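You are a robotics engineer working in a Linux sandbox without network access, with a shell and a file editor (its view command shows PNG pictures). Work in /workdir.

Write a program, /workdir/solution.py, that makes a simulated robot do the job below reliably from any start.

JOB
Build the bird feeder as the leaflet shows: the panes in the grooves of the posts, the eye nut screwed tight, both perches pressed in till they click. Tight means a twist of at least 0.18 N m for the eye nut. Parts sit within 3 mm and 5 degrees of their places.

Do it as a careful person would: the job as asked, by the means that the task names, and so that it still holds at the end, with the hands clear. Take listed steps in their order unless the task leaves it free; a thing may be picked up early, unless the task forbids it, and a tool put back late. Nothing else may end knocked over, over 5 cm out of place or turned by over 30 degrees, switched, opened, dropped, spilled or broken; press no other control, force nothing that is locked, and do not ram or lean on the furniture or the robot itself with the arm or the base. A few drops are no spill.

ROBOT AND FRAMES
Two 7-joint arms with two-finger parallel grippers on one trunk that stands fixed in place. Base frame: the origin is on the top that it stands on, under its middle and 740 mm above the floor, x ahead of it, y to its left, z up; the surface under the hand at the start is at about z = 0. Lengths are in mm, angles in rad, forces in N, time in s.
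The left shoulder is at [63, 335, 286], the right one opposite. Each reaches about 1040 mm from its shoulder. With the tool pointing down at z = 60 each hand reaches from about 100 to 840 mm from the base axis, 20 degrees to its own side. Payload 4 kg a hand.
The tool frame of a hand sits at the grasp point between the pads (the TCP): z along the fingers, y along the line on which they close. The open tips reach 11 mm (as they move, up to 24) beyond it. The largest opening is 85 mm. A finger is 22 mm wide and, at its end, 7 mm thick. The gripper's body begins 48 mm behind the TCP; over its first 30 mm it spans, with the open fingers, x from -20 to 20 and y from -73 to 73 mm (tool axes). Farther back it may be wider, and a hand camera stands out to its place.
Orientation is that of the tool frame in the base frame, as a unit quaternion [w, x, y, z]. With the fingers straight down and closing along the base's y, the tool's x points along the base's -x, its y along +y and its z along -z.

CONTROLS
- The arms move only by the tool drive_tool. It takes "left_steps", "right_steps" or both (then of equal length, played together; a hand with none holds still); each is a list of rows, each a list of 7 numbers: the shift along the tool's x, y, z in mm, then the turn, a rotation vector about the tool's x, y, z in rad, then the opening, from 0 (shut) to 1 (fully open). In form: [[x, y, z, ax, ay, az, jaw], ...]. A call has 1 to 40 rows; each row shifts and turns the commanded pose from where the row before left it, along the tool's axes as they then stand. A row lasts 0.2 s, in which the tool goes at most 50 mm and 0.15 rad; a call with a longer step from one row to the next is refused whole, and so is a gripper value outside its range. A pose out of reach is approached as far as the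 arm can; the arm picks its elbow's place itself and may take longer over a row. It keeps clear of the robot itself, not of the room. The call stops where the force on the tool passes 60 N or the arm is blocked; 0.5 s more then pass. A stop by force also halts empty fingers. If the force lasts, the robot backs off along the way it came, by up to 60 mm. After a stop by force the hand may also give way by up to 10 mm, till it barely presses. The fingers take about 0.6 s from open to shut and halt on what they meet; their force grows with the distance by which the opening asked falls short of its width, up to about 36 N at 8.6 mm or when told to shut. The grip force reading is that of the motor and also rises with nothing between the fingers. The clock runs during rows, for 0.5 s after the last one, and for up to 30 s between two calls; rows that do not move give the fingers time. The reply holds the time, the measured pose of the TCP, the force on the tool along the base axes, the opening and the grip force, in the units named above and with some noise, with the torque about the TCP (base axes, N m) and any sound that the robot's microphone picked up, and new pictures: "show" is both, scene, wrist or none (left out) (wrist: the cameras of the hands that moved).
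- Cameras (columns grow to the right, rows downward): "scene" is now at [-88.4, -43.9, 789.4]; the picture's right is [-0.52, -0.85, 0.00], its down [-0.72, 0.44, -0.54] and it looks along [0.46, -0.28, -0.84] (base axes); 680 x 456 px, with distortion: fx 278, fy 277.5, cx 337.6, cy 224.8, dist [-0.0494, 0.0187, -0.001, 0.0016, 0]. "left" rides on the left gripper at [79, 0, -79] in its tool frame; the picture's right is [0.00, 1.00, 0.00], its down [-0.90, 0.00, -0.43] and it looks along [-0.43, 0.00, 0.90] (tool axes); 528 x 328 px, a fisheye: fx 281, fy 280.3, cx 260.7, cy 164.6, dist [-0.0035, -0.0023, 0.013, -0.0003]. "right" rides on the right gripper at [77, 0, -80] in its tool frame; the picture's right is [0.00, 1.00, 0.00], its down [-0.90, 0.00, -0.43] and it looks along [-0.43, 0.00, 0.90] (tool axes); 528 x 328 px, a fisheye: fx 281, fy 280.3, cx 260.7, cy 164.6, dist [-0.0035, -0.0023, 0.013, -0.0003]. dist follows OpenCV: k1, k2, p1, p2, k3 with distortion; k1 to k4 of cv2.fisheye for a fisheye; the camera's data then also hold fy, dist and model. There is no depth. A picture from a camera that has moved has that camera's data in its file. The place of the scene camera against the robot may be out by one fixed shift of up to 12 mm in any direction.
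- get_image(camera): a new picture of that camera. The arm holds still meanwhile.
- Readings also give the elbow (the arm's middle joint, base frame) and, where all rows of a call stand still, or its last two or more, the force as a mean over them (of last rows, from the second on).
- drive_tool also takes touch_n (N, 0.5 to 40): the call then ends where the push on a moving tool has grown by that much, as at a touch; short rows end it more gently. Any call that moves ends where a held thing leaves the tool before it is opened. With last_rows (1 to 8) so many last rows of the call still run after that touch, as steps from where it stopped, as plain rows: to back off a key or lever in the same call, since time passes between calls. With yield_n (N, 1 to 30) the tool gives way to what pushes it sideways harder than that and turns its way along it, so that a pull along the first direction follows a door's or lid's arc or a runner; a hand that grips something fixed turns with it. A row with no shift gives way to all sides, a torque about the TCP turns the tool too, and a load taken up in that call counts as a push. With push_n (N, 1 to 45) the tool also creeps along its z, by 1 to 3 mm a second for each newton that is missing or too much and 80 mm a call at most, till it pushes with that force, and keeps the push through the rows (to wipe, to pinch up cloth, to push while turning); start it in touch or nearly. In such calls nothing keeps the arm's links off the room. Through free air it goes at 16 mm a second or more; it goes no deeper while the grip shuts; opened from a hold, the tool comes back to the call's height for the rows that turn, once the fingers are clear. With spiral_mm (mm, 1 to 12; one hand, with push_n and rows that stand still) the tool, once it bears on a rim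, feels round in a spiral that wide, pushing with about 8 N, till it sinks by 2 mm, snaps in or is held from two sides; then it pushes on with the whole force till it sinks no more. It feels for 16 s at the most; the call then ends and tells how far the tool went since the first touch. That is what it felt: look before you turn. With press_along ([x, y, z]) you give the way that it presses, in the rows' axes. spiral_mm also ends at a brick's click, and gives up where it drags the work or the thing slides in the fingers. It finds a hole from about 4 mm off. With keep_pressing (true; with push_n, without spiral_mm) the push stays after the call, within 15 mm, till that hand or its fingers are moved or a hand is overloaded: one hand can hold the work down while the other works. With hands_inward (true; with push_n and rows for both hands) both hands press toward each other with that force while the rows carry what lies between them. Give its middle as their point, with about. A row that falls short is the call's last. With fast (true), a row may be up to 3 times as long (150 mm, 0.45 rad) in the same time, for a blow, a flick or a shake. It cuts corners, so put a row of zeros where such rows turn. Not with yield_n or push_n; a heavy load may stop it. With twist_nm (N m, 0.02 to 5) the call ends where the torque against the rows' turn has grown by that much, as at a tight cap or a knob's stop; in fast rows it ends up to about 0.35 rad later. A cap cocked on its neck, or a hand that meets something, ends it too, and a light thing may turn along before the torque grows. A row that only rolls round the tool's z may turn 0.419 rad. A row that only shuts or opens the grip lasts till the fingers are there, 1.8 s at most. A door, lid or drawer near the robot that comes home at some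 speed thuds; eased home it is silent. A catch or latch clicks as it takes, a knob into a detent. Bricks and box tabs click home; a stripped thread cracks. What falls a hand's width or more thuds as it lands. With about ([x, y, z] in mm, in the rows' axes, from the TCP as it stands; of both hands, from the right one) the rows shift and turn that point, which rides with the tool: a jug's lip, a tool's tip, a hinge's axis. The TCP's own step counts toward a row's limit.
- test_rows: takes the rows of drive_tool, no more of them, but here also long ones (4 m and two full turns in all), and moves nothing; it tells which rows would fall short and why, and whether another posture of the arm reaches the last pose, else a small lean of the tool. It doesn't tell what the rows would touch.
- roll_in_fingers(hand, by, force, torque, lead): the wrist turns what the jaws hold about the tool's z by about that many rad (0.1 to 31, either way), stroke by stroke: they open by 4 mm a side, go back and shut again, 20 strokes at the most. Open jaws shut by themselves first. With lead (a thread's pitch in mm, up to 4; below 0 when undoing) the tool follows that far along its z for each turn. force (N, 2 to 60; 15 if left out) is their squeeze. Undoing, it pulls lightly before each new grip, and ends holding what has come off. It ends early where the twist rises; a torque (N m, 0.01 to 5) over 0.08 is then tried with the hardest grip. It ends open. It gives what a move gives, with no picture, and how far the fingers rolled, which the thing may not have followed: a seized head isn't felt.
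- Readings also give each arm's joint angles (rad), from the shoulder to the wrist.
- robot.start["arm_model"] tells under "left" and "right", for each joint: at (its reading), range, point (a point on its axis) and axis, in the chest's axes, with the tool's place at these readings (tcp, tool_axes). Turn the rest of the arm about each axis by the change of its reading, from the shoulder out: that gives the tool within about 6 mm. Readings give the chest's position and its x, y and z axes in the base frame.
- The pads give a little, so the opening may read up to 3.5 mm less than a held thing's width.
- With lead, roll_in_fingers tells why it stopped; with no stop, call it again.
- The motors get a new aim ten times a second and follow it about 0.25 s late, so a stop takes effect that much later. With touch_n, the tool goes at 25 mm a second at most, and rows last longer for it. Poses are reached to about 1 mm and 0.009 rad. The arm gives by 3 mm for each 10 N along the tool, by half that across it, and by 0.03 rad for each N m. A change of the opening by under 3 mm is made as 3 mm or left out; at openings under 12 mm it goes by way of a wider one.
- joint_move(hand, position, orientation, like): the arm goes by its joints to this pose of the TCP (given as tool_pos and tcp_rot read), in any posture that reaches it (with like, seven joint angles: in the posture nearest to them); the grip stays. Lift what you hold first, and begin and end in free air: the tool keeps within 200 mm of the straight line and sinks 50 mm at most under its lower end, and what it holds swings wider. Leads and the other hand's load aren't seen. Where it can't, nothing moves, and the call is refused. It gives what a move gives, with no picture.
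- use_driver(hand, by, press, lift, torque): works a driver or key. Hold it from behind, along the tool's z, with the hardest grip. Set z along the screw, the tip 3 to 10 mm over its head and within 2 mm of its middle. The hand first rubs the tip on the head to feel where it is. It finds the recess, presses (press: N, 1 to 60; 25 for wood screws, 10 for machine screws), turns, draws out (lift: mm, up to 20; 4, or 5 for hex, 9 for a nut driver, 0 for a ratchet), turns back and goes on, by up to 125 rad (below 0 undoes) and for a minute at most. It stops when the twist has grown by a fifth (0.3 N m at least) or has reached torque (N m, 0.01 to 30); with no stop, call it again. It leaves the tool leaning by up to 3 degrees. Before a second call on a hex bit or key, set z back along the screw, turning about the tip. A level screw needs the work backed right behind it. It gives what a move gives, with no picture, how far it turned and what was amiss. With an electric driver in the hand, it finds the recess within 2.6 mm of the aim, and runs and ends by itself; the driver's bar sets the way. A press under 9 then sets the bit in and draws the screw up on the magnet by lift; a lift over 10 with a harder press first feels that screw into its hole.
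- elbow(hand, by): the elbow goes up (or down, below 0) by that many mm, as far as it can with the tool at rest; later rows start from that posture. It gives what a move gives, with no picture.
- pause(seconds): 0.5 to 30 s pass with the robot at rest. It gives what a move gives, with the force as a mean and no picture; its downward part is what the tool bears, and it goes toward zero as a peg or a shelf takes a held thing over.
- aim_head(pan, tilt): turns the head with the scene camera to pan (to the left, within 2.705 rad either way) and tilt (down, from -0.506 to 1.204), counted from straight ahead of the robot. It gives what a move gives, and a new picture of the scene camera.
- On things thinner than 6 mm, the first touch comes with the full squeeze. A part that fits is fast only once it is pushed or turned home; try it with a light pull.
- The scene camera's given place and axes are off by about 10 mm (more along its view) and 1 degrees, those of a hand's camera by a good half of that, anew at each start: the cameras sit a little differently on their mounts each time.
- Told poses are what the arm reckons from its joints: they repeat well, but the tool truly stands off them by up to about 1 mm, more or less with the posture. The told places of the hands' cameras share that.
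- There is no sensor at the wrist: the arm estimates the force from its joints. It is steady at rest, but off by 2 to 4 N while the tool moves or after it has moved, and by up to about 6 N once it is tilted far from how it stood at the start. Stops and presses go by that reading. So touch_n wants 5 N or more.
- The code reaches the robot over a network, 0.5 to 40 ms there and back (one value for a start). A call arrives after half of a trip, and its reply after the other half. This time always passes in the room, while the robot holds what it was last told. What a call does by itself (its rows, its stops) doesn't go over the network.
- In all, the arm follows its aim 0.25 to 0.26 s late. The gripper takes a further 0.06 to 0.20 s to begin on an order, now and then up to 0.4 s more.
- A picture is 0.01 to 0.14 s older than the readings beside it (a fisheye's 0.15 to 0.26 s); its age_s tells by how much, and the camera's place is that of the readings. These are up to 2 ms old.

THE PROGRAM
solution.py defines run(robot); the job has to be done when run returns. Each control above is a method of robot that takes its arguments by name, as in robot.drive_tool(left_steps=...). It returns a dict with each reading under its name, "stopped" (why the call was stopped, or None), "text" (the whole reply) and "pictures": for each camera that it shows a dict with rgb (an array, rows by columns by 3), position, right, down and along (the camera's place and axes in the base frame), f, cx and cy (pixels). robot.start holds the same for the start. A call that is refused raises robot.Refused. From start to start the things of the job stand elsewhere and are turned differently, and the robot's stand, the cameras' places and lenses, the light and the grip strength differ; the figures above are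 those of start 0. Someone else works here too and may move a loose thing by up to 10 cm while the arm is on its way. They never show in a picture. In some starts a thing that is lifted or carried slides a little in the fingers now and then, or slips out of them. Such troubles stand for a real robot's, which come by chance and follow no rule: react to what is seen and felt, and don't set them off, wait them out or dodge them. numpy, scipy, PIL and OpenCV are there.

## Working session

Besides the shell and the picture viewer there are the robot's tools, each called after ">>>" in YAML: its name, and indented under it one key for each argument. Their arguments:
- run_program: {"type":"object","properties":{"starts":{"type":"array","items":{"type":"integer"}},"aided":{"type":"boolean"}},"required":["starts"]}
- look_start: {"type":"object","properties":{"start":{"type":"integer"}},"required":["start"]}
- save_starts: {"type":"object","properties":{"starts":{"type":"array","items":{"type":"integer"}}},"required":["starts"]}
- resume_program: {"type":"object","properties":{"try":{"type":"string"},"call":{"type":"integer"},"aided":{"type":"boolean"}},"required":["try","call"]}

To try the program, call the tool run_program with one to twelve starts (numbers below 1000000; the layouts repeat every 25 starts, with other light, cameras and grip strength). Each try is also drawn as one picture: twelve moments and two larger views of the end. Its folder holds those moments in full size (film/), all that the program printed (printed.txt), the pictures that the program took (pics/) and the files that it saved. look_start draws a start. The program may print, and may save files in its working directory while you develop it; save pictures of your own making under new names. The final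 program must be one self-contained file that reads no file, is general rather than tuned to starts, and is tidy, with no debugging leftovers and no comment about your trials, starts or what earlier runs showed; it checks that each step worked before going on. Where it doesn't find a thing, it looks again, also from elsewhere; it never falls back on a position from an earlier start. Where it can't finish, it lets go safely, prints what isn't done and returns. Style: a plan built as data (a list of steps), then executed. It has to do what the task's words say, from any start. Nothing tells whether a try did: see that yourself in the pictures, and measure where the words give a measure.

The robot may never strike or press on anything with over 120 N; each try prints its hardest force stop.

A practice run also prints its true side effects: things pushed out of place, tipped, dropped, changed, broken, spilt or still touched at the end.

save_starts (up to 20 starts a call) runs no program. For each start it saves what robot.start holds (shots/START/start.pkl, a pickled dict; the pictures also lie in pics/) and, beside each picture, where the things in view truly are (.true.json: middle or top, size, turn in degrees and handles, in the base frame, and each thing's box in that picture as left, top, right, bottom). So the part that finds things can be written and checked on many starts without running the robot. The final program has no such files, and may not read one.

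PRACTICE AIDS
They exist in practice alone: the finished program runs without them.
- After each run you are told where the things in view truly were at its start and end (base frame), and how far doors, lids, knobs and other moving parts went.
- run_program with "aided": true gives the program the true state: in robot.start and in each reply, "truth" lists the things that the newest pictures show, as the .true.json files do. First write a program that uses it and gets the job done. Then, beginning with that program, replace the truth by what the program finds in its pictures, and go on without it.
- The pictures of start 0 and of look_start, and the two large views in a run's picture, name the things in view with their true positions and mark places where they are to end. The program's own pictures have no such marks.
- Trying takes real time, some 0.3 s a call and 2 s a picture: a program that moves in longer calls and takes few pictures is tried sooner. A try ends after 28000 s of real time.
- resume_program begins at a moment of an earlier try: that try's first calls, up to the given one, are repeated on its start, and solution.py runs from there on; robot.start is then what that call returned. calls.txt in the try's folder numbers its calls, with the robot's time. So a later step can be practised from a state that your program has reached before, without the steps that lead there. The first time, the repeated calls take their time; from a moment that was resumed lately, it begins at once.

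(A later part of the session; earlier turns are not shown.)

```bash
cd /workdir; cat src/35_search.py src/40_arm.py src/50_bench.py
```

```text
# ---------------------------------------------------------------- searching for a thing

CHANCE = np.random.default_rng(1)
BEARINGS, UNSEEN = 8, 0.3
LEVELS = (0.0, BOARD_TOP, BOARD_TOP, DECK)
CLIMB = ((9, 5, 150), (7, 5, 100), (5, 3, 80), (4, 3, 60), (3, 3, 40), (2.5, 1, 36), (2, 1, 30), (1.2, 1, 30))


def on_table(points):
    return np.all((points > (335, -780, -1)) & (points < (TABLE_EDGE, 380, 260)), axis=-1)


class Chart:
    """Half-size maps of what a picture holds beside the known things: a shape's colour, and edges by bearing."""

    def __init__(self, view, shape, others):
        self.view, self.shape = view, shape
        grid = np.stack(np.meshgrid(*(np.arange(0, size - 1, 2.0) for size in view.size)), axis=-1)
        maps = view.compare(grid.reshape(-1, 2), shape, others)
        self.depth, face, self.colour = (np.float32(each).reshape(grid.shape[:2]) for each in maps)
        known = cv2.morphologyEx(face, cv2.MORPH_GRADIENT, np.ones((3, 3))) > 0
        dx, dy = (cv2.Sobel(view.smooth, -1, *order, scale=1 / 8) for order in ((1, 0), (0, 1)))
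        slopes = [np.linalg.norm(dy * np.cos(a) - dx * np.sin(a), axis=2) for a in np.arange(BEARINGS) * np.pi / BEARINGS]
        edges = [clearness(slopes[k] - 1.5 * slopes[k - BEARINGS // 2]) for k in range(BEARINGS)]
        edges = [cv2.resize(edge, known.shape[::-1], interpolation=cv2.INTER_AREA) * ~known for edge in edges]
        self.edges = {width: np.array([np.maximum(cv2.GaussianBlur(cv2.dilate(edge, np.ones((width, width))), (0, 0), 0.4 * width),
                                                  UNSEEN * known) for edge in edges]) for width in (5, 3, 1)}

    def cells(self, points):
        """The pixels of some points, their rows and columns in the maps, and whether the picture shows them."""
        pixels = self.view.project(points)
        columns, rows = np.moveaxis((pixels / 2).round().clip(0, self.view.size // 2 - 1).astype(int), -1, 0)
        far = np.linalg.norm(points - self.view.camera[:3, 3], axis=-1)
        return pixels, rows, columns, self.view.inside(pixels) & (far < self.depth[rows, columns] + 4)

    def colour_at(self, points):
        _, rows, columns, shown = self.cells(points)
        return np.where(shown, self.colour[rows, columns], UNSEEN)

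    def colour_merit(self, turns, places):
        return self.colour_at(some(self.shape.core, 10) @ turns.transpose(0, 2, 1) + places[:, None]).mean(1)

    def edge_merit(self, turns, places, width):
        marks = some(self.shape.marks, 24 if width > 1 else 60)
        points, tangents = (marks[:, k:k + 3] @ turns.transpose(0, 2, 1) for k in (0, 3))
        points += places[:, None]
        points += marks[:, 6:7] * unit(np.cross(tangents, self.view.camera[:3, 3] - points))
        pixels, rows, columns, shown = self.cells(points)
        run = self.view.project(points + tangents) - pixels
        bearings = (np.arctan2(run[..., 1], run[..., 0]) * BEARINGS / np.pi).round().astype(int) % BEARINGS
        return np.where(shown, self.edges[width][bearings, rows, columns], 0.6 * UNSEEN).mean(1)


def scattered(kind, seeds, count, tumbled):
    """Random poses that each cover one of the seeds: at rest on a level, or also slanting and higher up."""
    shape = kind.shape
    slant = CHANCE.normal(size=(count, 3)) * (1, 1, 0) * CHANCE.choice((0, 0.15, 0.5), (count, 1)) * tumbled
    turns = Rotation.from_euler("z", CHANCE.uniform(0, 2 * np.pi, (count, 1))) * Rotation.from_rotvec(slant)
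    turns = turns.as_matrix() @ CHANCE.choice(kind.lies if tumbled else [np.eye(4)], count)[:, :3, :3]
    places = CHANCE.choice(seeds, count) - np.einsum("nij,nj->ni", turns, CHANCE.choice(shape.core, count))
    resting = -(turns[:, 2] @ shape.skin[ConvexHull(shape.skin).vertices].T).min(1)
    resting += CHANCE.choice(LEVELS, count) * bool(kind.grips)
    places[:, 2] = np.where(CHANCE.random(count) < 0.25 * tumbled, np.maximum(places[:, 2], resting), resting)
    return turns, places


def climb(charts, kind, turns, places, tumbled):
    """Shakes each pose about, less and less, and keeps what suits the pictures better."""
    middle, size = (kind.shape.low + kind.shape.high) / 2, np.linalg.norm(kind.shape.high - kind.shape.low)
    freedom = np.array([1, 1, bool(kind.grips), tumbled, tumbled, 1]) / np.repeat([1, 0.4 * size], 3)
    for stride, width, keep in CLIMB:
        steps = CHANCE.normal(size=(len(turns), 30, 6)) * freedom * stride * np.linspace(0, 1.5, 30)[:, None]
        middles = (places + turns @ middle)[:, None] + steps[..., :3]
        turns = Rotation.from_rotvec(steps[..., 3:].reshape(-1, 3)).as_matrix() @ turns.repeat(30, axis=0)
        places = middles.reshape(-1, 3) - turns @ middle
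        merits = sum(chart.edge_merit(turns, places, width) + 0.6 * chart.colour_merit(turns, places) for chart in charts)
        best = merits.reshape(-1, 30).argmax(1) + 30 * np.arange(len(steps))
        best = best[np.argsort(-merits[best])[:keep]]
        turns, places = turns[best], places[best]
    return [np.vstack([np.c_[axes, place], (0, 0, 0, 1)]) for axes, place in zip(turns, places)]


def guesses(kind, views, others, middle, radius, tumbled):
    """Rough poses near a place where the pictures may show a thing of this kind, the likeliest first."""
    charts = [Chart(view, kind.shape, others) for view in views]
    seeds = CHANCE.uniform(-1, 1, (250000, 3)) * (radius, radius, 0) + (*middle[:2], 0)
    seeds[:, 2] = CHANCE.exponential(35 if tumbled else 20, len(seeds))
    seeds = seeds[on_table(seeds)]
    colours = np.prod([chart.colour_at(seeds) for chart in charts], axis=0) ** (1 / len(charts))
    odds = (colours - UNSEEN - 0.03).clip(1e-4) ** 2
    turns, places = scattered(kind, CHANCE.choice(seeds, 3000, p=odds / odds.sum()), 180000 if tumbled else 45000, tumbled)
    merits = sum(chart.colour_merit(turns, places) for chart in charts)
    best = np.argsort(-merits)[:len(merits) // 3]
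    turns, places, merits = turns[best], places[best], merits[best]
    merits = 0.6 * merits + sum(chart.edge_merit(turns, places, 5) for chart in charts)
    best = np.argsort(-merits)[:240]
    poses = []
    for pose in climb(charts, kind, turns[best], places[best], tumbled):
        if len(poses) < 5 and all(apart(kind, pose, other) > 5 for other in poses):
            poses.append(pose)
            yield pose


def apart(kind, a, b):
    """How far two poses of a thing are from each other, at its farthest point."""
    points = some(kind.shape.skin, 30)
    return min(np.linalg.norm(apply(a @ spin, points) - apply(b, points), axis=1).max() for spin in kind.turns)


FAINT, SURE, QUITE_SURE = 0.4, 0.55, 0.7


def sureness(shape, pose, share, views, others):
    """How well both edges and colours bear a fitted pose out (0 to 1). Glass has faint edges but a telling colour."""
    colour = colour_share(shape, pose, views, others)
    return min(share * min(colour / 0.36, 1.0) + 0.35 * max(colour - 0.45, 0) * (shape is PANE), 1.0)


def rests(kind, pose, others):
    """Whether a pose is on the table, on a board with its rests, or against something. Slender things need a prop to stand."""
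    heights = apply(pose, kind.shape.skin)[:, 2]
    lies = (heights.mean() if kind.slender else heights.min()) < 20
    return heights.min() > -6 and (lies or any(kind.shape.gap(other, inv(pose) @ where, 4.0) < 4 for other, where in others))


def clashes(shape, pose, others):
    return any(other.distance(apply(inv(where) @ pose, shape.core), 0.0) < -2.5 for other, where in others)


def recognise(kind, poses, views, slack, others, guessed=False, margin=0.0):
    """Fits a thing near each of some poses, and then as its twins; returns the best pose and how sure it is.

    The slack is across and up (mm), then in tilt (degrees). A guessed pose may not reach into other things.
    A twin has to suit the pictures better by the margin.
    """
    shape = kind.shape
    middle, size = (shape.low + shape.high) / 2, np.linalg.norm((shape.high - shape.low)[:2])

    def refined(pose, across, up, tilt):
        spin = np.clip(np.degrees(2 * across / size), 3, 20) if pose[2, 2] > 0.9 else 3
        pivot = shift(*apply(pose, middle))
        pose, share = fit(shape, pose, views, (across, across, up, tilt, tilt, spin), others, pivot)
        possible = on_table(apply(pose, middle)) and rests(kind, pose, others) and not (guessed and clashes(shape, pose, others))
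        return pose, sureness(shape, pose, share, views, others) * possible

    best = max((refined(pose, *slack) for pose in poses), key=lambda each: each[1], default=(None, 0.0))
    if kind.twins and best[1] > 0.6 * SURE:
        found = [best] + [refined(best[0] @ twin, min(slack[0], 1.5), *slack[1:])
                          for twin in [UPRIGHT, *kind.twins] if (best[0] @ twin)[2, 2] > -0.7]
        merits = [support(shape, pose, views, others) + margin * (number < 2) - 100 * (pose[2, 2] < -0.7)
                  for number, (pose, _) in enumerate(found)]
        best = found[np.argmax(merits)]
    return best


# ---------------------------------------------------------------- the arms

class Trouble(Exception):
    """A step did not go as planned."""


class Dropped(Trouble):
    """What the hand held has left it."""


FULL_GAP, UPPER_ARM, FOREARM, WRIST_TO_TCP = 85.0, 421.0, 314.0, 309.5
GIVE = np.array([0.15, 0.15, 0.3])      # mm for each N along the tool's axes
CAMERA = shift(78, 0, -80) @ turn("y", -25.5) @ turn("z", 90)


def upright(place, yaw):
    """The tool pointing down; at yaw 0 its camera is on the robot's side."""
    return shift(*place) @ turn("z", yaw) @ DOWN


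def looking(target, distance, yaw, pitch):
    """The tool's pose for a view of a point, along a heading and so far off the plumb line."""
    camera = turn("z", yaw) @ turn("y", 25.5 - pitch) @ DOWN @ CAMERA
    camera[:3, 3] = target - distance * camera[:3, 2]
    return camera @ inv(CAMERA)


class Arm:
    """Rows count from the pose last asked for, which the arm only comes near: the aim keeps track of it."""

    def __init__(self, robot, side):
        self.robot, self.side = robot, side
        self.shoulder = np.array([60.0, 330.0 if side == "left" else -330.0, 286.0])
        self.mount, self.first_pictures, self.cast, self.heard = np.zeros(6), [], None, ""
        self.read(robot.start)
        self.aim, self.landings = self.pose, 1
        self.opening = min(self.gap, FULL_GAP)

    def read(self, reply):
        w, x, y, z = reply[f"{self.side}_tcp_rot"]
        self.pose = shift(*reply[f"{self.side}_tool_pos"])
        self.pose[:3, :3] = Rotation.from_quat([x, y, z, w]).as_matrix()
        self.gap = reply[f"{self.side}_finger_gap"]
        self.force = np.array(reply[f"{self.side}_wrist_force"])
        self.moment = np.array(reply[f"{self.side}_moment"])
        self.heard += "".join(line for line in reply["text"].splitlines() if line.startswith("heard"))
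        self.reply = reply
        return reply

    def strain(self, tool):
        """How near a pose is to the limits of the arm: 1 is at a limit."""
        along = tool[:3, 2]
        span = tool[:3, 3] - WRIST_TO_TCP * along - self.shoulder
        length = np.linalg.norm(span)
        way = span / length
        ahead = (length ** 2 + UPPER_ARM ** 2 - FOREARM ** 2) / (2 * length)
        elbow = way * ahead + unit(UP - way * way[2]) * np.sqrt(max(UPPER_ARM ** 2 - ahead ** 2, 0))
        forearm = span - elbow
        bend, roll = angle_between(forearm, along), angle_between(np.cross(along, forearm), tool[:3, 1])
        return max((length - 500) / 228, (450 - length) / 170, (bend - 75) / 38, (45 - bend) / 33, roll / 168)

    def posture(self, tool):
        """Place, lean and yaw, with the yaw counted so that the wrist never turns through its stop."""
        along = tool[:3, 2]
        lean = unit(np.cross(along, UP)) * np.radians(angle_between(-UP, along))
        bearing = heading(tool[:3, 3] - WRIST_TO_TCP * along - self.shoulder)
        yaw = heading(-(twist(np.r_[0, 0, 0, -lean]) @ tool)[:3, 0])
        return np.r_[tool[:3, 3], lean, bearing + (yaw - bearing) % 360]

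    def between(self, a, b, step=40.0, swing=8.0):
        """The poses from a to b, in steps of so many mm and degrees at the most."""
        a, b = self.posture(a), self.posture(b)
        change = b - a
        turned = np.degrees(np.linalg.norm(change[3:6])) + abs(change[6])
        count = int(max(np.linalg.norm(change[:3]) / step, turned / swing)) + 1
        return [twist(p[:6]) @ turn("z", p[6]) @ DOWN for p in a + np.outer(np.arange(1, count + 1) / count, change)]

    def play(self, rows, **options):
        """Plays rows of steps with the present opening; returns why they stopped, if they did."""
        for first in range(0, len(rows), 40):
            batch = [[*map(float, row), float(self.opening / FULL_GAP)] for row in rows[first:first + 40]]
            try:
                stopped = self.read(self.robot.drive_tool(**{f"{self.side}_steps": batch}, **options))["stopped"]
            except self.robot.Refused as refusal:
                raise Trouble(f"a move was refused ({refusal})") from refusal
            for row in batch:
                self.aim = self.aim @ twist(row)
            if stopped or "push_n" in options or self.error(self.aim) > 4:
                push = options.get("push_n", 0) * (not stopped) * np.array(options.get("press_along", UP))
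                self.aim, self.landings = self.pose @ shift(*push * GIVE), 1
            elif np.any(rows):
                self.landings += 1
                self.aim = blend(self.aim, self.pose, max(1 / self.landings, 0.2))
            if stopped and "left the tool" in stopped:
                raise Dropped("the part slipped out of the fingers")
            if stopped:
                return stopped
        return None

    def follow(self, poses, **options):
        return self.play([untwist(inv(a) @ b) for a, b in zip([self.aim] + poses, poses)], **options)

    def move(self, *goals, step=45.0, **options):
        """Goes through the goals in straight lines, coming to rest at each."""
        poses = [self.aim]
        for goal in goals:
            poses += self.between(poses[-1], goal, step) + [goal]
        return self.follow(poses[1:], **options)

    def press(self, way, force, rows=3, **options):
        """Creeps along a direction till the hand pushes with this force."""
        return self.play(np.zeros((rows, 6)), push_n=force, press_along=(way @ self.pose[:3, :3]).tolist(), **options)

    def error(self, goal):
        return np.linalg.norm(goal[:3, 3] - self.pose[:3, 3])

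    def grip(self, opening):
        self.opening = opening
        self.play(np.zeros((1, 6)))

    def picture(self):
        self.play(np.zeros((1, 6)), show="wrist")
        picture = self.reply["pictures"][self.side]
        if len(self.first_pictures) < 3:
            self.first_pictures.append(picture)
            self.cast = table_tone(self.first_pictures)
        return View(picture, self.pose, self.gap, self.mount, self.cast)


# ---------------------------------------------------------------- what stands where, and ways between it

LEFT, MIDDLE, RIGHT = (535.0, 60.0, 0.0), (525.0, -220.0, 0.0), (525.0, -500.0, 0.0)
PARKED = upright((330, 420, 330), 180)
HUBS = [upright((500, y, z), yaw) for z in (300, 380) for y in (-220, -450, 0) for yaw in (180, 90, 270)]
CLEAR_HEIGHT, GOOD_ROOM, HOVER = 240.0, 6.0, 15.0
STROKE_END = 90.0               # the hand's yaw after each half turn of the nut


@dataclass(eq=False)
class Part:
    kind: Kind
    pose: np.ndarray
    lost: bool = True           # then its pose only tells where to look first
    seat: np.ndarray = None     # its pose in the floor's frame, once it is built in
    home: np.ndarray = None     # where it was found first
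    fast: bool = False          # screwed tight or clicked in

    @property
    def middle(self):
        return apply(self.pose, (self.kind.shape.low + self.kind.shape.high) / 2)


@dataclass(eq=False)
class Target:
    """Where a part is to go: a pose in the frame of the floor or of a board."""
    base: Part
    place: np.ndarray
    entry: float                # how far above that the part begins to engage
    short: float = 0.0          # how far above it the fingers have to let go

    @property
    def pose(self):
        return self.base.pose @ self.place


def backed_off(tool, by=45.0):
    return tool @ shift(z=-by)


class Bench:
    def __init__(self, robot):
        self.arm, self.helper = Arm(robot, "right"), Arm(robot, "left")
        kit = [(FLOORS, 1, MIDDLE), (RACKS, 1, RIGHT), (POSTS, 4, RIGHT), (PANES, 4, RIGHT), (ROOFS, 1, LEFT),
               (CONES, 1, LEFT), (NUTS, 1, LEFT), (BOARDS, 1, LEFT), (PERCHES, 2, LEFT)]
        self.parts = [Part(kind, shift(*spot)) for kind, count, spot in kit for _ in range(count)]
        self.floor, self.rack, self.board = (self.loose(kind)[0] for kind in (FLOORS, RACKS, BOARDS))
        self.load = self.grip = self.in_hand = self.target = self.unchecked = None
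        self.watching = False

    def loose(self, kind):
        return [part for part in self.parts if part.kind is kind and part.seat is None]

    def built(self, kind=None):
        return [part for part in self.parts if kind in (None, part.kind) and part.seat is not None]

    def put(self, part, pose):
        """Notes where a part is; what is built in goes with the floor."""
        part.pose, part.lost = pose, False
        if part.seat is not None:
            part.seat = inv(self.floor.pose) @ pose
        for each in self.built():
            each.pose = self.floor.pose @ each.seat

    def things(self, *without):
        """The shapes and poses of all that is known, but for some parts."""
        if self.load is not None:
            self.load.pose = self.arm.pose @ self.in_hand
        return [(part.kind.shape, part.pose) for part in self.parts
                if not part.lost and part not in without] + [(FURNITURE, np.eye(4))]

    def obstacles(self, *without):
        unseen = [(FLOOR, self.floor.pose)] * self.floor.lost
        return self.things(self.load, *without) + unseen + [(hand(self.helper.gap), self.helper.pose)]

    def room(self, tool, gap, obstacles, within, laden=False):
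        """The least distance from the hand, and from its load if asked, to the table and the obstacles."""
        for shape, pose in [(hand(gap), tool)] + ([(self.load.kind.shape, tool @ self.in_hand)] if laden else []):
            within = min(within, (shape.skin @ pose[2, :3]).min() + pose[2, 3])
            back = inv(pose)
            for other, where in obstacles:
                if within > -1:
                    within = shape.gap(other, back @ where, within)
        return within

    def fits(self, tool):
        """Whether the hand has ample room at a pose, within the reach of the arm."""
        arm = self.arm
        return arm.strain(tool) < 0.94 and self.room(tool, max(arm.gap, arm.opening), self.obstacles(), 13.0, bool(self.load)) > 12

    def route(self, goal, margin):
        """A clear way to a pose: up, across and down; if need be with a step aside at its ends, or through a hub."""
        arm, obstacles = self.arm, self.obstacles()
        limit = max(1.0, arm.strain(arm.aim))

        def room(pose):
            return self.room(pose, arm.gap if self.load else max(arm.gap, arm.opening), obstacles, margin, bool(self.load))

        def clear(a, b, least):
            poses = arm.between(a, b, 15.0, 6.0)
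            poses = poses[2::4] + poses[::4] + poses[1::2]
            return all(arm.strain(pose) <= limit for pose in poses) and all(room(pose) >= least for pose in poses)

        def exits(end, asides):
            """Ways from a pose to the open air: the length of each, and its corners."""
            least = min(room(end) - 2, margin / 2)
            outward = unit((end - self.floor.pose)[:3, 3] * (1, 1, 0))
            for aside in [0 * UP, 70 * outward, -90 * end[:3, 2], -120 * end[:3, 2] * (1, 1, 0)][:1 + 3 * asides]:
                corners = [end] + [shift(*aside) @ end] * bool(aside.any())
                for by in range(0, 330, 30):
                    pose = raised(corners[-1], by)
                    if not clear(raised(pose, -30) if by else end, pose, least):
                        break
                    if room(pose) >= 0.8 * margin:
                        yield by + 2 * np.linalg.norm(aside), corners + [pose] * (by > 0)

        for asides in (False, True):
            ends = list(exits(arm.aim, asides)), list(exits(goal, asides))
            for (_, out), (_, back) in sorted(itertools.product(*ends), key=lambda pair: pair[0][0] + pair[1][0])[:300]:
                if clear(out[-1], back[-1], 0.75 * margin):
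                    return out[1:] + back[::-1]
        for hub in HUBS:
            out, back = (next((way for _, way in ways if clear(way[-1], hub, 0.75 * margin)), None) for ways in ends)
            if out and back:
                return out[1:] + [hub] + back[::-1]
        return None

    def travel(self, goal):
        arm = self.arm
        route = self.route(goal, 14.0) or self.route(goal, 6.0)
        if route is None:
            raise Trouble("no clear way for the hand")
        stopped = arm.move(*route, step=30.0 if self.load else 45.0)
        if not stopped and 1.5 < arm.error(goal) < 15:
            stopped = arm.move(goal)
        if stopped or arm.error(goal) > 5:
            raise Trouble(f"the hand did not get where it was sent ({stopped})")

    def hang(self):
        """How far the load hangs under the fingertips."""
        if self.load is None:
            return 0.0
        return max(self.arm.pose[2, 3] - 24 - apply(self.arm.pose @ self.in_hand, self.load.kind.shape.skin)[:, 2].min(), 0)

    def rise(self):
        """Goes straight up till the hand and its load clear the top of the rod, as far as that is free."""
        arm, obstacles = self.arm, self.obstacles()
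        least = min(self.room(arm.aim, arm.gap, obstacles, 8.0) - 2, 3.0)
        goal = arm.aim
        while goal[2, 3] < CLEAR_HEIGHT + self.hang() and arm.strain(raised(goal, 10)) < 0.98 \
                and self.room(raised(goal, 10), arm.gap, obstacles, 8.0) >= least:
            goal = raised(goal, 10)
        if goal is not arm.aim:
            arm.move(goal, step=25.0)

    def park(self):
        if self.helper.error(PARKED) > 20:
            self.helper.move(raised(self.helper.aim, 80 * self.watching), PARKED)
        self.watching = False

    def watch(self):
        """Sets the left hand where its camera sees the feeder from the side, if the right hand leaves it room."""
        post = looking(self.floor.pose[:3, 3] + (0, 0, 120), 330, -52, 74)
        if not self.watching or self.helper.error(post) > 25:
            obstacles = self.things() + [(hand(self.arm.gap), self.arm.pose)]
            if min(self.room(raised(post, by), FULL_GAP, obstacles, 25.0) for by in (0, 80)) < 25:
                return self.park()
            self.watching = True
            if self.helper.move(raised(post, 80), post):
                self.park()
```

```bash
cd /workdir; cat src/55_looking.py src/80_plan.py
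```

```text
# ---------------------------------------------------------------- keeping track of the parts

FLAT = (4, 4, 0.7, 0.1, 0.1, 3)


def views_round(bench, spot, distance, pitch):
    """Pictures of a place from three sides, as far as the hand gets there."""
    arm, views = bench.arm, []
    bearing, slant = heading(np.subtract(spot, arm.shoulder)), CHANCE.uniform(-8, 8)
    for yaw in (60, 180, 300)[::1 if arm.posture(arm.pose)[6] < bearing + 180 else -1]:
        tools = [looking(np.array(spot), distance + farther, bearing + yaw + slant + aside, pitch + steeper)
                 for farther in (0, 50, 110) for steeper in (0, 12, -12) for aside in (0, 30, -30)]
        for tool in itertools.islice(filter(bench.fits, tools), 5):
            if bench.route(tool, 14.0):
                bench.travel(tool)
                views.append(arm.picture())
                break
    if not views:
        raise Trouble("the hand cannot get where it would see enough")
    return views


def look_over(bench, spot):
    """Pictures of a place from high up. Loose things that are not where they were count as lost."""
    bench.park()
    bench.rise()
    tall = bool(bench.built(ROOFS)) and np.linalg.norm((bench.floor.middle - spot)[:2]) < 130
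    views = views_round(bench, (*spot[:2], 70 * tall), 360 + bench.hang(), 22)
    for part in bench.parts:
        near = np.linalg.norm((part.middle - spot)[:2]) < 130
        if near and part.seat is None and part is not bench.load and not part.lost:
            part.lost = not confirm(bench, part, views)
    return views


def as_built(bench, part):
    """The kind to look for, and all the other things. The floor is one shape with what is built on it."""
    with_it = bench.built() if part is bench.floor else []
    shape = Shape().add(part.kind.shape, np.eye(4))
    for each in with_it:
        shape.add(each.kind.shape, each.seat)
    return replace(part.kind, shape=shape) if with_it else part.kind, bench.things(part, *with_it)


def confirm(bench, part, views, *trials, enough=SURE):
    """How surely the pictures show a part, whose pose is then mended; 0 if that is not enough.

    Each trial gives a slack, poses to start from and, if they are guessed, True.
    """
    kind, others = as_built(bench, part)
    best = (None, 0.0)
    for slack, poses, *guessed in trials or [((3, 1, 1), [part.pose]) if kind.grips else ((4, 0.7, 0.1), [levelled(part.pose)])]:
        if best[1] < QUITE_SURE:
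            found = recognise(kind, poses, views, slack, others, any(guessed), margin=4.0 * (part.seat is not None))
            best = max(best, found, key=lambda each: each[1])
    pose, sure = best
    note("seen", part, pose, sure, views)
    if sure < enough:
        return 0.0
    bench.put(part, nearest_turn(kind, pose, part.pose))
    return sure


def nearest_turn(kind, pose, like):
    return max((pose @ spin for spin in kind.turns), key=lambda each: np.trace(like[:3, :3].T @ each[:3, :3]))


def holders(bench, kind, part):
    """The places in the rack that a part of this kind comes in, but for those that others take up."""
    places = {POSTS: [shift(x, y, RACK_TOP - TENON) for x, y in rack_holes()],
              PANES: [shift(x, y, BOARD_TOP) @ turn("z", 90) for x, y in pane_slots()]}.get(kind, [])
    taken = [other.pose[:3, 3] for other in bench.loose(kind) if other is not part and not other.lost]
    return [place for place in places
            if all(np.linalg.norm((bench.rack.pose @ place)[:3, 3] - other) > 12 for other in taken)]


def free_seats(bench, kind):
    """Those farthest from the rack come first."""
    taken = [nearest_seat(part)[:3, 3] for part in bench.built(kind)]
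    seats = [seat for seat in kind.seats if not any(np.allclose(seat[:3, 3], other) for other in taken)]
    seats.sort(key=lambda seat: -(bench.floor.pose @ seat)[1, 3])
    return [Target(bench.floor, seat, kind.entry) for seat in seats]


def slot_of(bench, part):
    """Where in the rack's frame a pane stands, taken as upright, if it is in one of the slots."""
    for slot in holders(bench, PANES, part) * (part.kind is PANES):
        off = inv(bench.rack.pose @ slot) @ part.pose
        if np.all(np.abs(off[:3, 3]) < (25, 5, 5)) and off[2, 2] > 0.99:
            return slot @ shift(x=off[0, 3])
    return None


def locate(bench, part, views, spot):
    """Whether the pictures of a place show a lost part: in a holder or a seat, standing elsewhere, or fallen.

    What is found faintly or in an unlikely place has to bear a closer look.
    """
    (kind, others), last, new = as_built(bench, part), part.pose, part.home is None
    standing = (nearest_turn(kind, pose, last) for pose in guesses(kind, views, others, spot, 220, tumbled=False))
    if not kind.grips:
        return confirm(bench, part, views, ((4, 0.7, 0.1), [levelled(last)]), ((3, 0.3, 0.1), standing))
    likely = [bench.rack.pose @ place @ turn("x", lean) for place in holders(bench, kind, part)
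              for lean in ((-3, 3) if kind is PANES else (0,))]
    likely += [] if new else [last] + [target.pose for target in free_seats(bench, kind)]
    likely = [((1.5, 1, 1), likely)] + [((3, 2, 0.5), standing, True)] * new
    fallen = [((3, 3, 3), guesses(kind, views, others, spot, 200, tumbled=True), True)]
    for trials in (likely, fallen):
        sure = confirm(bench, part, views, *trials, enough=0.5)
        if sure >= QUITE_SURE and trials is likely:
            return True
        if sure and confirm(bench, part, views_round(bench, part.middle, 190 + bench.hang(), 25), ((2, 2, 2), [part.pose])):
            return True
    part.pose, part.lost = last, True
    return False


def find_parts(bench, *kinds):
    """Looks for the lost parts of some kinds, or of all: first where they are likeliest, then all along the table.

    Other lost parts are only sought in the pictures that this takes.
    """
    looks, tried = [], []

    def needed(part):
        return not kinds or part.kind in (FLOORS, *kinds)

    def look_at(spot):
        spot = np.clip(spot, (430, -620, 0), (620, 150, 0))
        if all(np.linalg.norm(spot - seen) > 50 for _, seen in looks):
            looks.append((look_over(bench, spot), spot))
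        return min(looks, key=lambda look: np.linalg.norm(look[1] - spot))

    while lost := [part for part in bench.parts if part.lost and part not in tried]:
        part = max(lost, key=needed)
        tried.append(part)
        spots = [part.middle] + sorted((LEFT, MIDDLE, RIGHT), key=lambda spot: abs(spot[1] - part.middle[1]))
        searched = []
        for views, spot in map(look_at, spots) if needed(part) else list(looks):
            if views not in searched and locate(bench, part, views, spot):
                if part.home is None:
                    part.home = part.pose
                break
            searched.append(views)
    for part in bench.parts:
        if part.lost and needed(part):
            raise Trouble(f"the {part.kind.name} is not to be seen")


def calibrate(bench):
    """Finds the floor, and from views of it all round, where the right hand's camera truly sits."""
    arm, floor, slack = bench.arm, bench.floor, (10, 10, 0.1, 0.05, 0.05, 4)
    bench.rise()
    views, poses = views_round(bench, (*floor.pose[:2, 3], 0), 360, 22), []
    for view in views:
        rough = guesses(FLOORS, [view], bench.things(floor), floor.pose[:3, 3], 250, tumbled=False)
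        pose, sure = recognise(FLOORS, rough, [view], (5, 8, 0.5), bench.things(floor))
        poses += [nearest_turn(FLOORS, pose, np.eye(4))] if sure >= SURE else []
    if poses:
        floor.pose = levelled(np.mean(poses, axis=0))
    if len(poses) < max(len(views), 2) or apart(FLOORS, poses[0], poses[-1]) > 45:
        raise Trouble("the floor is not clearly seen")
    bench.put(floor, fit_mount(FLOOR, floor.pose, views, slack, bench.things(floor), poses)[0])

    def beside_rod(yaw):
        return shift(*floor.pose[:3, 3]) @ turn("z", yaw) @ upright((45, 0, 125), 0)

    yaws = (50, 140, 230, 320)[::1 if arm.posture(arm.pose)[6] < 180 else -1]
    bench.travel(raised(beside_rod(yaws[0]), 120))
    for last, yaw in zip((None, yaws[0]) + yaws[:-1], yaws[:1] + yaws):
        if last is not None:
            arm.follow([beside_rod(each) for each in np.linspace(last, yaw, 13)] if last != yaw
                       else arm.between(arm.aim, beside_rod(yaw)))
        views.append(arm.picture())
        if fit(FLOOR, floor.pose, views[-1:], (2, 2, 2, 0.5, 0.5, 1), bench.things(floor))[1] < 0.7:
            raise Trouble("the floor has moved")
    pose, share = fit_mount(FLOOR, floor.pose, views, slack, bench.things(floor), [floor.pose] * len(views))
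    note("mount", arm.mount[:3], np.degrees(arm.mount[3:]), share)
    if share < 0.8:
        raise Trouble("the views of the floor do not agree")
    bench.put(floor, pose)


def sight(bench, base):
    """New pictures of the floor or a board, whose pose is mended unless the load hides it. The left camera joins in
    if it is watching: it learns its own place from the feeder."""
    views = [bench.arm.picture()]
    kind, others = as_built(bench, base)
    shape, pose = kind.shape, base.pose
    if len(views[0].outline(shape, pose, others)[0]) >= 12:
        pose, share = fit(shape, levelled(pose), views, FLAT, others)
        note("seen", base, pose, share, views)
        if share < SURE:
            base.lost = True
            raise Trouble(f"the {kind.name} is not where it was")
        bench.put(base, pose)
    if bench.watching and base is bench.floor:
        view, others = bench.helper.picture(), others + [(hand(bench.arm.gap), bench.arm.pose)]
        for slack in [(1.5, 1.5, 1.5, 0.3, 0.3, 0.3)] * bool(view.mount.any()) + [(9, 9, 9, 0.8, 0.8, 0.8)] * 2:
            seen, share = fit(shape, pose, [view], slack, others, pivot=shift(*apply(pose, (0, 0, 70))))
            note("side", view.n, share, untwist(inv(pose) @ seen)[:3])
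            if share >= 0.7:
                view.mount[:] = untwist(inv(view.told) @ pose @ inv(seen) @ view.camera)
                return views + [view]
    return views


def gauge_posts(bench, views):
    """Mends how the posts lean in their sockets: nearly as they did, or hardly at all."""
    for post in bench.built(POSTS):
        others = bench.things(post) + [(hand(bench.arm.gap), bench.arm.pose)]
        starts = [blend(bench.floor.pose @ nearest_seat(post), post.pose, share) for share in (0.8, 0.0)]
        found = [fit(POST, start, views, (0.1, 0.1, 0.2, 1.2, 1.2, 0.7), others, start @ shift(z=TENON)) for start in starts]
        pose, share = max(found, key=lambda each: support(POST, each[0], views, others))
        bench.put(post, pose if share >= FAINT else starts[0])
    note("leans", [lean_of(post) for post in bench.built(POSTS)])


def nearest_seat(part):
    """The seat that a built part is meant to have."""
    return min(part.kind.seats, key=lambda seat: np.linalg.norm(seat[:3, 3] - part.seat[:3, 3]))


def lean_of(post):
    """How far the top of a post stands off its place, along the floor's x and y."""
    return (apply(post.seat, (0, 0, POST_LENGTH)) - apply(nearest_seat(post), (0, 0, POST_LENGTH)))[:2]


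def sight_from_above(bench, spot):
    """Looks down on a place at the feeder from over the rod."""
    arm = bench.arm
    yaw = arm.posture(arm.pose)[6]
    tools = [shift(*spot[:2]) @ turn("z", yaw + more) @ upright((23, 0, height), 0)
             for height in (CLEAR_HEIGHT, CLEAR_HEIGHT + 40) for more in (0, 30, -30, 70, -70)]
    bench.travel(next(filter(bench.fits, tools), tools[-1]))
    return sight(bench, bench.floor)


# ---------------------------------------------------------------- the plan

PLAN = [
    ("move the left hand aside", Bench.park),
    ("find the floor", calibrate),
    ("find the other parts", find_parts),
    ("set the seed cone over the rod", install, CONES, 1),
    *((f"set post {count} in its socket", install, POSTS, count) for count in (1, 2, 3, 4)),
    *((f"slide pane {count} into its grooves", install, PANES, count) for count in (1, 2, 3, 4)),
    ("set the roof on", install, ROOFS, 1),
    ("start the eye nut on the rod", install, NUTS, 1),
    ("screw the eye nut tight", tighten),
    ("lay perch 1 in its notches", install, PERCHES, 1),
    ("press perch 1 in", click_in, 1),
    ("lay perch 2 in its notches", install, PERCHES, 2),
    ("press perch 2 in", click_in, 2),
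]
ATTEMPTS = 6


def carry_out(bench, title, action, *arguments):
    for _ in range(ATTEMPTS):
        try:
            action(bench, *arguments)
            return True
        except Trouble as trouble:
            print(f"{title}: {trouble}")
            if isinstance(trouble, Dropped) and bench.load:
                bench.things()
                bench.load.lost, bench.load = True, None
    return False


def run(robot):
    bench = Bench(robot)
    undone = list(PLAN)
    while undone and carry_out(bench, *undone[0]):
        undone.pop(0)
    carry_out(bench, "set down what the hand holds", empty_hand)
    carry_out(bench, "take the hands away", withdraw)
    print("Not done: " + "; ".join(title for title, *_ in undone) if undone else "The bird feeder is built.")
```

```bash
cd /workdir; cat src/60_handling.py src/70_steps.py
```

```text
# ---------------------------------------------------------------- taking a part and setting it in

def suitability(bench, tool, grip, obstacles, rise, at_least):
    """The room that a grip has at a pose and on its way there, less a toll for an awkward posture."""
    tool = backed_off(tool, 2.0 * grip.feel)
    strain = max(bench.arm.strain(pose) for pose in (tool, backed_off(tool), raised(tool, rise), raised(tool, rise + 100)))
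    toll = 8 * max(strain - 0.6, 0) + 0.02 * angle_between(tool[:3, 2], -UP)
    way = [(tool, grip.opening), (tool, grip.width), (backed_off(tool, 20), grip.opening), (backed_off(tool), grip.opening)]
    room = GOOD_ROOM if strain < 0.95 else 0.0
    for pose, gap in way + [(raised(tool, share * rise), grip.width) for share in (0.3, 0.6, 1)]:
        if room > max(at_least + toll, 0.5):
            room = bench.room(pose, gap, obstacles, room)
    return room - toll if room > max(at_least + toll, 0.5) else -np.inf


def best_turn(bench, part, pose, grip, rise, at_least, turns=()):
    """Among the turns of a part that make no difference, the one that suits a grip best: its merit and pose."""
    obstacles, best = bench.obstacles(part), (at_least, None)
    for each in sorted((pose @ spin for spin in turns or part.kind.turns), key=lambda each: (each @ grip.pose)[2, 2]):
        if (each @ grip.pose)[2, 2] < 0.1:
            merit = suitability(bench, each @ grip.pose, grip, obstacles, rise, best[0])
            best = (merit, each) if merit > best[0] else best
    return best


def best_target(bench, part, grip, targets, at_least=-np.inf):
    """The target that suits a grip best, with its merit. Earlier ones are liked better."""
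    best = (at_least, None)
    for rank, target in enumerate(targets):
        is_seat = target.base is bench.floor
        for short in np.arange(0, part.kind.slides * is_seat + 1, 6):
            toll, rise = 0.05 * short + 0.3 * rank, target.entry + HOVER - short
            if GOOD_ROOM - toll > best[0] < 0.5 * GOOD_ROOM:
                merit, pose = best_turn(bench, part, raised(target.pose, short), grip, rise, best[0] + toll,
                                        part.kind.seat_turns * is_seat)
                if pose is not None:
                    place = inv(target.base.pose) @ raised(pose, -short)
                    best = (merit - toll, Target(target.base, place, target.entry, short))
    return best


def homes(bench, part):
    """Other places where a part can be set down to be taken afresh. A perch can lie on the slots of the panes."""
    kind = part.kind
    if kind.slender:
        places = [place @ spin for place in holders(bench, kind, part) for spin in spins(4 if kind is POSTS else 1)]
        targets = [Target(bench.rack, place, RACK_TOP - place[2, 3]) for place in places]
    elif kind is PERCHES:
        targets = [Target(bench.rack, shift(x, 0, BAR_TOP + 4.5) @ turn("z", 90), 0.0) for x in (SLOTS_FAR, SLOTS_NEAR)]
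    else:
        targets = [Target(bench.board, inv(bench.board.pose) @ part.home @ spin, 0.0)
                   for spin in spins(8 if kind is NUTS else 1)]
    standing = [other.pose for other in bench.loose(kind) if other is not bench.load and not other.lost]
    return [target for target in targets if all(apart(kind, target.pose, pose) > 8 for pose in standing)]


def choose_grip(bench, part, to_seat):
    """A grip that takes a part and sets it in a seat, or at a home: the grip, the turn of the part that it is meant
    for, and the target."""
    kind, best = part.kind, (-np.inf, None)
    targets = free_seats(bench, kind) if to_seat else homes(bench, part)
    for grip in kind.grips if to_seat else [*kind.grips, *kind.spare_grips]:
        here, pose = best_turn(bench, part, part.pose, grip, 30.0, best[0] + 0.1)
        if pose is not None:
            there, target = best_target(bench, part, grip, targets, best[0] + 0.1)
            best = (min(here, there), (grip, pose, target)) if target else best
        if best[0] > 0.5 * GOOD_ROOM:
            break
    note("grip", best[0], *(best[1] and (best[1][1] @ best[1][0].pose, best[1][2].pose @ best[1][0].pose, best[1][2].short) or ()))
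    return best[1]


def look_closely(bench, part, above):
    """Mends the pose of a part from where the hand sets out to grip it or, if that view is flat or poor, from over it.

    A pane in its slot goes by the rack.
    """
    arm, slot, planned = bench.arm, slot_of(bench, part), part.pose
    if slot is not None:
        bench.travel(above)
        sight(bench, bench.rack)
        part.pose = nearest_turn(PANES, bench.rack.pose @ slot, planned)
        return
    tools = []
    for aside in (0, 60, -60, 120, -120):
        over = (looking(part.middle, far, arm.posture(above)[6] + aside, pitch) for pitch in (20, 35) for far in (190, 240, 290))
        tools += itertools.islice(filter(bench.fits, over), len(tools) < 2)
    steep = unit(part.middle - (above @ CAMERA)[:3, 3])[2] < -0.55
    for tool in [above] + tools if steep else tools + [above]:
        bench.travel(tool)
        if confirm(bench, part, [arm.picture()], ((3, 0.5, 1), [planned])):
            break
    else:
        part.lost = True
        raise Trouble(f"the {part.kind.name} is not where it was seen")
    turned = twist(np.r_[0, 0, 0, untwist(inv(planned) @ part.pose)[3:] * part.kind.tells])
    part.pose = shift(*(part.pose - planned)[:3, 3]) @ planned @ turned


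def holds(arm, grip):
    return abs(arm.gap - grip.width) < min(2.5, grip.width / 2)


def pick(bench, part, to_seat):
    """Takes a part up after a close look at it; False if no grip fits."""
    arm, slot = bench.arm, slot_of(bench, part)
    if slot is not None:
        part.pose = bench.rack.pose @ slot
    for _ in range(4):
        choice = choose_grip(bench, part, to_seat)
        if choice is None:
            return False
        grip, planned, target = choice
        part.pose, arm.opening = planned, max(grip.opening, min(arm.opening, 40))
        look_closely(bench, part, backed_off(planned @ grip.pose))
        if apart(part.kind, planned, part.pose) < 5:
            break
    tool = part.pose @ grip.pose
    if arm.error(backed_off(tool)) > 10:
        bench.travel(backed_off(tool))
    arm.opening = grip.opening
    stopped = arm.move(backed_off(tool, 35), backed_off(tool, 14), step=15.0)
    stopped = stopped or arm.move(backed_off(tool, -3.0 * grip.feel), step=1.5 if grip.feel else 4.0, touch_n=6)
    if stopped and grip.feel:
        arm.move(raised(arm.aim, 1.2))
    if arm.error(tool) < 6:
        arm.grip(0)
    note("gripped", arm.gap, untwist(inv(tool) @ arm.pose)[:3])
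    if not holds(arm, grip):
        arm.grip(grip.opening)
        arm.move(backed_off(arm.aim), step=10.0)
        part.lost = True
        raise Trouble(f"the fingers missed the {part.kind.name}")
    between_pads = untwist(inv(arm.pose) @ tool) * (1, 0, 1, 0, 1, 0)
    bench.load, bench.grip, bench.in_hand, bench.target = part, grip, twist(between_pads) @ inv(grip.pose), target
    arm.heard = ""
    arm.move(raised(arm.aim, 30), step=8.0)
    return True


def gauge_load(bench, views):
    """Finds how the load sits in the fingers: nearly as it did, or slid between the pads."""
    arm, part, shape = bench.arm, bench.load, bench.load.kind.shape
    others = bench.things(part) + [(hand(arm.gap), arm.pose)]
    found = [fit(shape, part.pose, views, slack, others, pivot=arm.pose @ shift(z=15))
             for slack in ((0.8, 0.6, 0.8, 0.4, 0.7, 0.4), (6, 0.6, 6, 0.4, 6, 0.4))]
    kept, slid = (support(shape, pose, views, others) for pose, _ in found)
    pose, share = found[int(slid > kept + 1 + 0.08 * abs(kept))]
    sure = sureness(shape, pose, share, views[:1], others) if not part.kind.slender else share
    note("held", part, pose, sure, views, kept, slid)
    if sure >= FAINT:
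        bench.in_hand = inv(arm.pose) @ pose
    return sure >= FAINT


def mouth_of(bench):
    """Where the load should be as it begins to engage: a pane goes by the tops of its two posts."""
    target = bench.target
    pose = raised(target.pose, target.entry)
    if bench.load.kind is PANES and target.base is bench.floor:
        posts = sorted(bench.built(POSTS), key=lambda post: np.linalg.norm((post.seat - target.place)[:2, 3]))[:2]
        tops = sorted(apply(inv(target.place) @ post.seat, (0, 0, POST_LENGTH)).tolist() for post in posts)
        pose = pose @ shift(*np.mean(tops, axis=0)[:2]) @ turn("z", heading(np.subtract(tops[1], tops[0])))
    return pose


def sight_in(bench):
    """Brings the load just above its target, going by pictures of both."""
    arm, part, base = bench.arm, bench.load, bench.target.base

    def hover():
        return raised(mouth_of(bench), HOVER) @ inv(bench.in_hand)

    for _ in range(4):
        if not holds(arm, bench.grip):
            raise Dropped(f"the {part.kind.name} is no longer between the pads")
        bench.travel(hover())
        if part.kind.slender and base is bench.floor:
            bench.watch()
        views = sight(bench, base)
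        if part.kind is PANES and base is bench.floor:
            gauge_posts(bench, views)
        if gauge_load(bench, views) and np.abs(apply(hover() @ bench.in_hand, part.kind.shape.skin)
                                               - apply(arm.pose @ bench.in_hand, part.kind.shape.skin)).max() < 3:
            return True
    return False


def screw(arm, degrees, force, **options):
    """Turns the hand clockwise, bearing down so that the floor does not turn along."""
    rows = int(degrees / 11.5) + 1
    return arm.play([(0, 0, 0, 0, 0, np.radians(degrees) / rows)] * rows + [np.zeros(6)], push_n=force, **options)


def lower(bench):
    """Lowers the load into its target by touch; if it does not get there, lifts it out again and says so."""
    arm, kind, target = bench.arm, bench.load.kind, bench.target
    goal, mouth = (pose @ inv(bench.in_hand) for pose in (target.pose, mouth_of(bench)))

    def height():
        return arm.pose[2, 3] - goal[2, 3]

    arm.move(raised(mouth, 4), step=10.0)
    stopped = arm.move(raised(mouth, -min(7, target.entry - target.short) if target.short else -7), step=1.5, touch_n=6)
    note("entered", bool(stopped), height(), arm.force)
    if kind is NUTS and target.base is bench.floor:
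        if stopped and abs(height() - target.entry + 1) < 2.5:
            screw(arm, max(arm.posture(arm.pose)[6] - STROKE_END, 30), 8, twist_nm=0.4)
            target.place = inv(bench.floor.pose) @ arm.pose @ bench.in_hand
            return True
    elif stopped and height() > max(target.entry - 5, 2) and kind is not PANES:
        arm.press(-UP, 8, spiral_mm=3)
        note("spiral", height(), arm.pose[:3, 3] - goal[:3, 3])
        goal = shift(*(arm.pose - goal)[:2, 3]) @ goal
    if height() < max(target.entry - 3, 2) and not (kind is NUTS and target.base is bench.floor):
        if height() > target.short + 12:
            arm.move(raised(goal, target.short + 8 * (not target.short)), step=5.0, touch_n=8)
        if not target.short:
            arm.move(raised(goal, -8), step=1.5, touch_n=6)
        if not target.short and height() > 1.2:
            arm.press(-UP, 14)
        note("lowered", height(), arm.force)
        if -3 < height() - target.short < 2:
            return True
    arm.move(shift(*(arm.aim - mouth)[:2, 3]) @ raised(mouth, HOVER), step=12.0)
    return False


def let_go(bench):
    arm, part, target = bench.arm, bench.load, bench.target
    arm.grip(bench.grip.opening)
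    bench.load, part.pose = None, target.pose
    if target.base is bench.floor:
        part.seat, bench.unchecked = target.place, part
    arm.move(backed_off(arm.aim, 35), step=12.0)


def head_home(bench):
    """Makes a home the load's target, if the way it is held suits one."""
    grip = Grip(inv(bench.in_hand), bench.grip.width, bench.grip.opening)
    bench.target = best_target(bench, bench.load, grip, homes(bench, bench.load))[1] or bench.target


def place(bench):
    """Sets the load in its target. If that fails again and again, its next target is its home."""
    for _ in range(3):
        if sight_in(bench) and lower(bench):
            return let_go(bench)
    head_home(bench)
    raise Trouble(f"the {bench.load.kind.name} does not go in")


def is_seated(bench, part):
    """Whether a part is as near to a seat as it has to be."""
    offs = [untwist(inv(nearest_turn(part.kind, bench.floor.pose @ seat, part.pose)) @ part.pose) for seat in part.kind.seats]
    return any(np.all(np.abs(off) < spread(part.kind.play)) for off in offs)


def inspect(bench):
    """Checks that the part set in last is in its seat; if not, it counts as lost."""
    part = bench.unchecked
    views = sight_from_above(bench, part.middle if part.kind is PERCHES else bench.floor.middle)
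    trials = [((across, 1.5, 0.5), [part.pose]) for across in ((0.7, 1.5) if part.kind.slender else (2.0,))]
    seen = confirm(bench, part, views, *trials, enough=FAINT)
    note("inspected", seen, untwist(inv(nearest_turn(part.kind, nearest_seat(part), part.seat)) @ part.seat) * (1, 1, 1, 57, 57, 57))
    bench.unchecked = None
    if not seen or not is_seated(bench, part):
        part.seat, part.lost, part.fast = None, True, False
        raise Trouble(f"the {part.kind.name} does not seem to sit as it should")
    if part.kind is PANES:
        bench.put(part, bench.floor.pose @ nearest_seat(part))
    if part.kind.slender:
        gauge_posts(bench, views)


# ---------------------------------------------------------------- the steps

def straighten(bench):
    """Pushes leaning posts upright with the side of the shut fingers."""
    arm = bench.arm
    for _ in range(3):
        pushes = [(post, axis, lean) for post in bench.built(POSTS)
                  for axis, lean in enumerate(lean_of(post)) if abs(lean) > 1.4]
        for post, axis, lean in pushes:
            way = -np.sign(lean) * bench.floor.pose[:3, axis]
            top = apply(bench.floor.pose @ nearest_seat(post), (0, 0, POST_LENGTH + fingertip(0) - 9))
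            aside = bench.floor.pose[:3, 1 - axis] * lean_of(post)[1 - axis]
            ends = [upright(top + aside - way * (POST_HALF + 10.7), heading(way) + yaw) for yaw in (0, 180)]
            end = min(ends, key=arm.strain)
            start = shift(*(-way * (abs(lean) + 5))) @ end
            if min(bench.room(tool, 0, bench.obstacles(post), 2.0) for tool in (start, end)) > 1:
                arm.grip(0)
                bench.travel(start)
                note("push", axis, lean, arm.move(end, step=1.5, touch_n=10), arm.force)
                arm.move(start, raised(start, 20), step=10.0)
        if not pushes:
            return
        gauge_posts(bench, sight_from_above(bench, bench.floor.middle))


def install(bench, kind, count):
    """Sees to it that so many parts of a kind are in their seats."""
    for _ in range(4):
        if bench.load and bench.load.kind is ROOFS and bench.floor.lost:
            head_home(bench)
            place(bench)
        find_parts(bench, kind, RACKS if kind.slender else BOARDS)
        if bench.unchecked:
            inspect(bench)
        for part in bench.loose(kind):
            if part is not bench.load and is_seated(bench, part):
                part.seat = inv(bench.floor.pose) @ part.pose
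        if len(bench.built(kind)) >= count:
            return
        if bench.load is None:
            if kind in (PANES, ROOFS):
                straighten(bench)
            parts = sorted(bench.loose(kind), key=lambda part: (part.pose[2, 2] > 0.98,
                                                                np.linalg.norm(part.middle - bench.floor.middle)))
            if not kind.slender:
                bench.park()
            if not any(pick(bench, part, to_seat) for to_seat in (True, False) for part in parts):
                raise Trouble(f"no grip fits the {kind.name}")
        place(bench)
    raise Trouble(f"the {kind.name} is not in yet")


def tighten(bench):
    """Screws the nut down in half turns; once it drags, in small steps till the twist is well over what counts as tight."""
    install(bench, NUTS, 1)
    arm, nut, grip = bench.arm, bench.built(NUTS)[0], NUTS.grips[0]
    if nut.fast:
        return
    axis = bench.floor.pose[:2, 3]
    yaw = STROKE_END + 20 + (heading(nut.pose[:3, 0]) - STROKE_END - 20) % 180
    tool = upright((*axis, (nut.pose @ grip.pose)[2, 3]), yaw)
    bench.unchecked, arm.opening = nut, grip.opening
    bench.travel(raised(tool, 30))
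    if arm.move(tool, step=4.0, touch_n=6):
        raise Trouble("the fingers do not get round the eye nut")
    twists, wary = [0.0], 0
    try:
        while not nut.fast:
            if arm.opening:
                arm.grip(0)
            if abs(arm.gap - grip.width) > 2.5 or len(twists) > 90:
                raise Trouble("the eye nut does not get tight")
            yaw = arm.posture(arm.pose)[6]
            stopped = screw(arm, 6, 16) if wary else screw(arm, yaw - STROKE_END, 9, twist_nm=0.3)
            twists.append(arm.moment[2])
            wary = 4 if stopped or twists[-1] > 0.15 else max(wary - 1, 0)
            nut.fast = sum(twists[-4:]) > 4 * 0.35 or sum(twists[-8:]) > 8 * 0.28
            yaw = arm.posture(arm.pose)[6]
            note("stroke", bool(stopped), yaw, twists[-1], arm.pose[:3, 3] - tool[:3, 3], arm.force, arm.gap)
            if yaw < STROKE_END + (-30 if wary else 10) and not nut.fast:
                again = upright((*axis, arm.pose[2, 3]), yaw + 180)
                arm.grip(grip.opening)
                arm.move(again)
    finally:
        pose = arm.pose @ inv(grip.pose)
        clear_of_roof = max(pose[2, 3] - (ROOF_AT + ROOF_HEIGHT), 0)
        bench.put(nut, raised(pose, ROOF_AT + ROOF_HEIGHT + clear_of_roof - pose[2, 3]))
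        arm.grip(grip.opening)
        arm.move(raised(arm.aim, 35), step=12.0)
    if clear_of_roof > 2:
        nut.fast = False
        raise Trouble("the eye nut binds before it is down")
    print(f"The eye nut took a twist of {np.mean(twists[-3:]):.2f} N m.")
    inspect(bench)


def fingertips_on(bench, perch):
    """A pose in which the shut fingertips bear on a perch near its middle."""
    obstacles, best = bench.obstacles(perch), (-np.inf, None)
    for roll, spin, lean, x in itertools.product((0, 15, -15, 30, -30), spins(2), (0, 30, -30, 42, -42, 55, -55),
                                                 (0, 15, -15, 30, -30)):
        tips = hold((x, 0, PERCH_RADIUS), lean=lean, reach=reach_for(0, 0, lean))
        tool, toll = bench.floor.pose @ nearest_seat(perch) @ spin @ turn("x", roll) @ tips, 0.15 * abs(roll)
        merit = suitability(bench, tool, Grip(tips, 0, 0), obstacles, 10.0, best[0] + toll) - toll
        best = (merit, tool) if merit > best[0] else best
    note("press", *best)
    if best[1] is None:
        raise Trouble("the fingertips do not get at the perch")
    return best[1]


def click_in(bench, count):
    """Presses the perch that lies loose in its notches, harder and harder till it snaps."""
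    install(bench, PERCHES, count)
    arm = bench.arm
    for perch in bench.built(PERCHES):
        if not perch.fast and "snap" not in arm.heard:
            tool = fingertips_on(bench, perch)
            arm.grip(0)
            bench.travel(raised(tool, 10))
            bench.unchecked = perch
            arm.move(raised(tool, -5), step=1.5, touch_n=6)
            note("touch", (arm.pose - tool)[:3, 3], arm.force)
            for force in (15, 25, 35, 45):
                if "snap" not in arm.heard and arm.error(tool) < 5:
                    arm.press(-UP, force)
                    note("pressed", force, (arm.pose - tool)[:3, 3], arm.force)
            arm.move(raised(tool, 10), step=3.0)
            if "snap" not in arm.heard:
                raise Trouble("the perch did not click")
        perch.fast = True
    if bench.unchecked:
        inspect(bench)


def withdraw(bench):
    bench.park()
    bench.rise()


def empty_hand(bench):
    """Sets the load down at a home or, failing that, on whatever is under it."""
    arm = bench.arm
    if bench.load:
        try:
            head_home(bench)
            place(bench)
        except Trouble:
            arm.move(raised(arm.aim, -arm.aim[2, 3]), step=5.0, touch_n=6)
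            arm.grip(bench.grip.opening)
            bench.load = None
```

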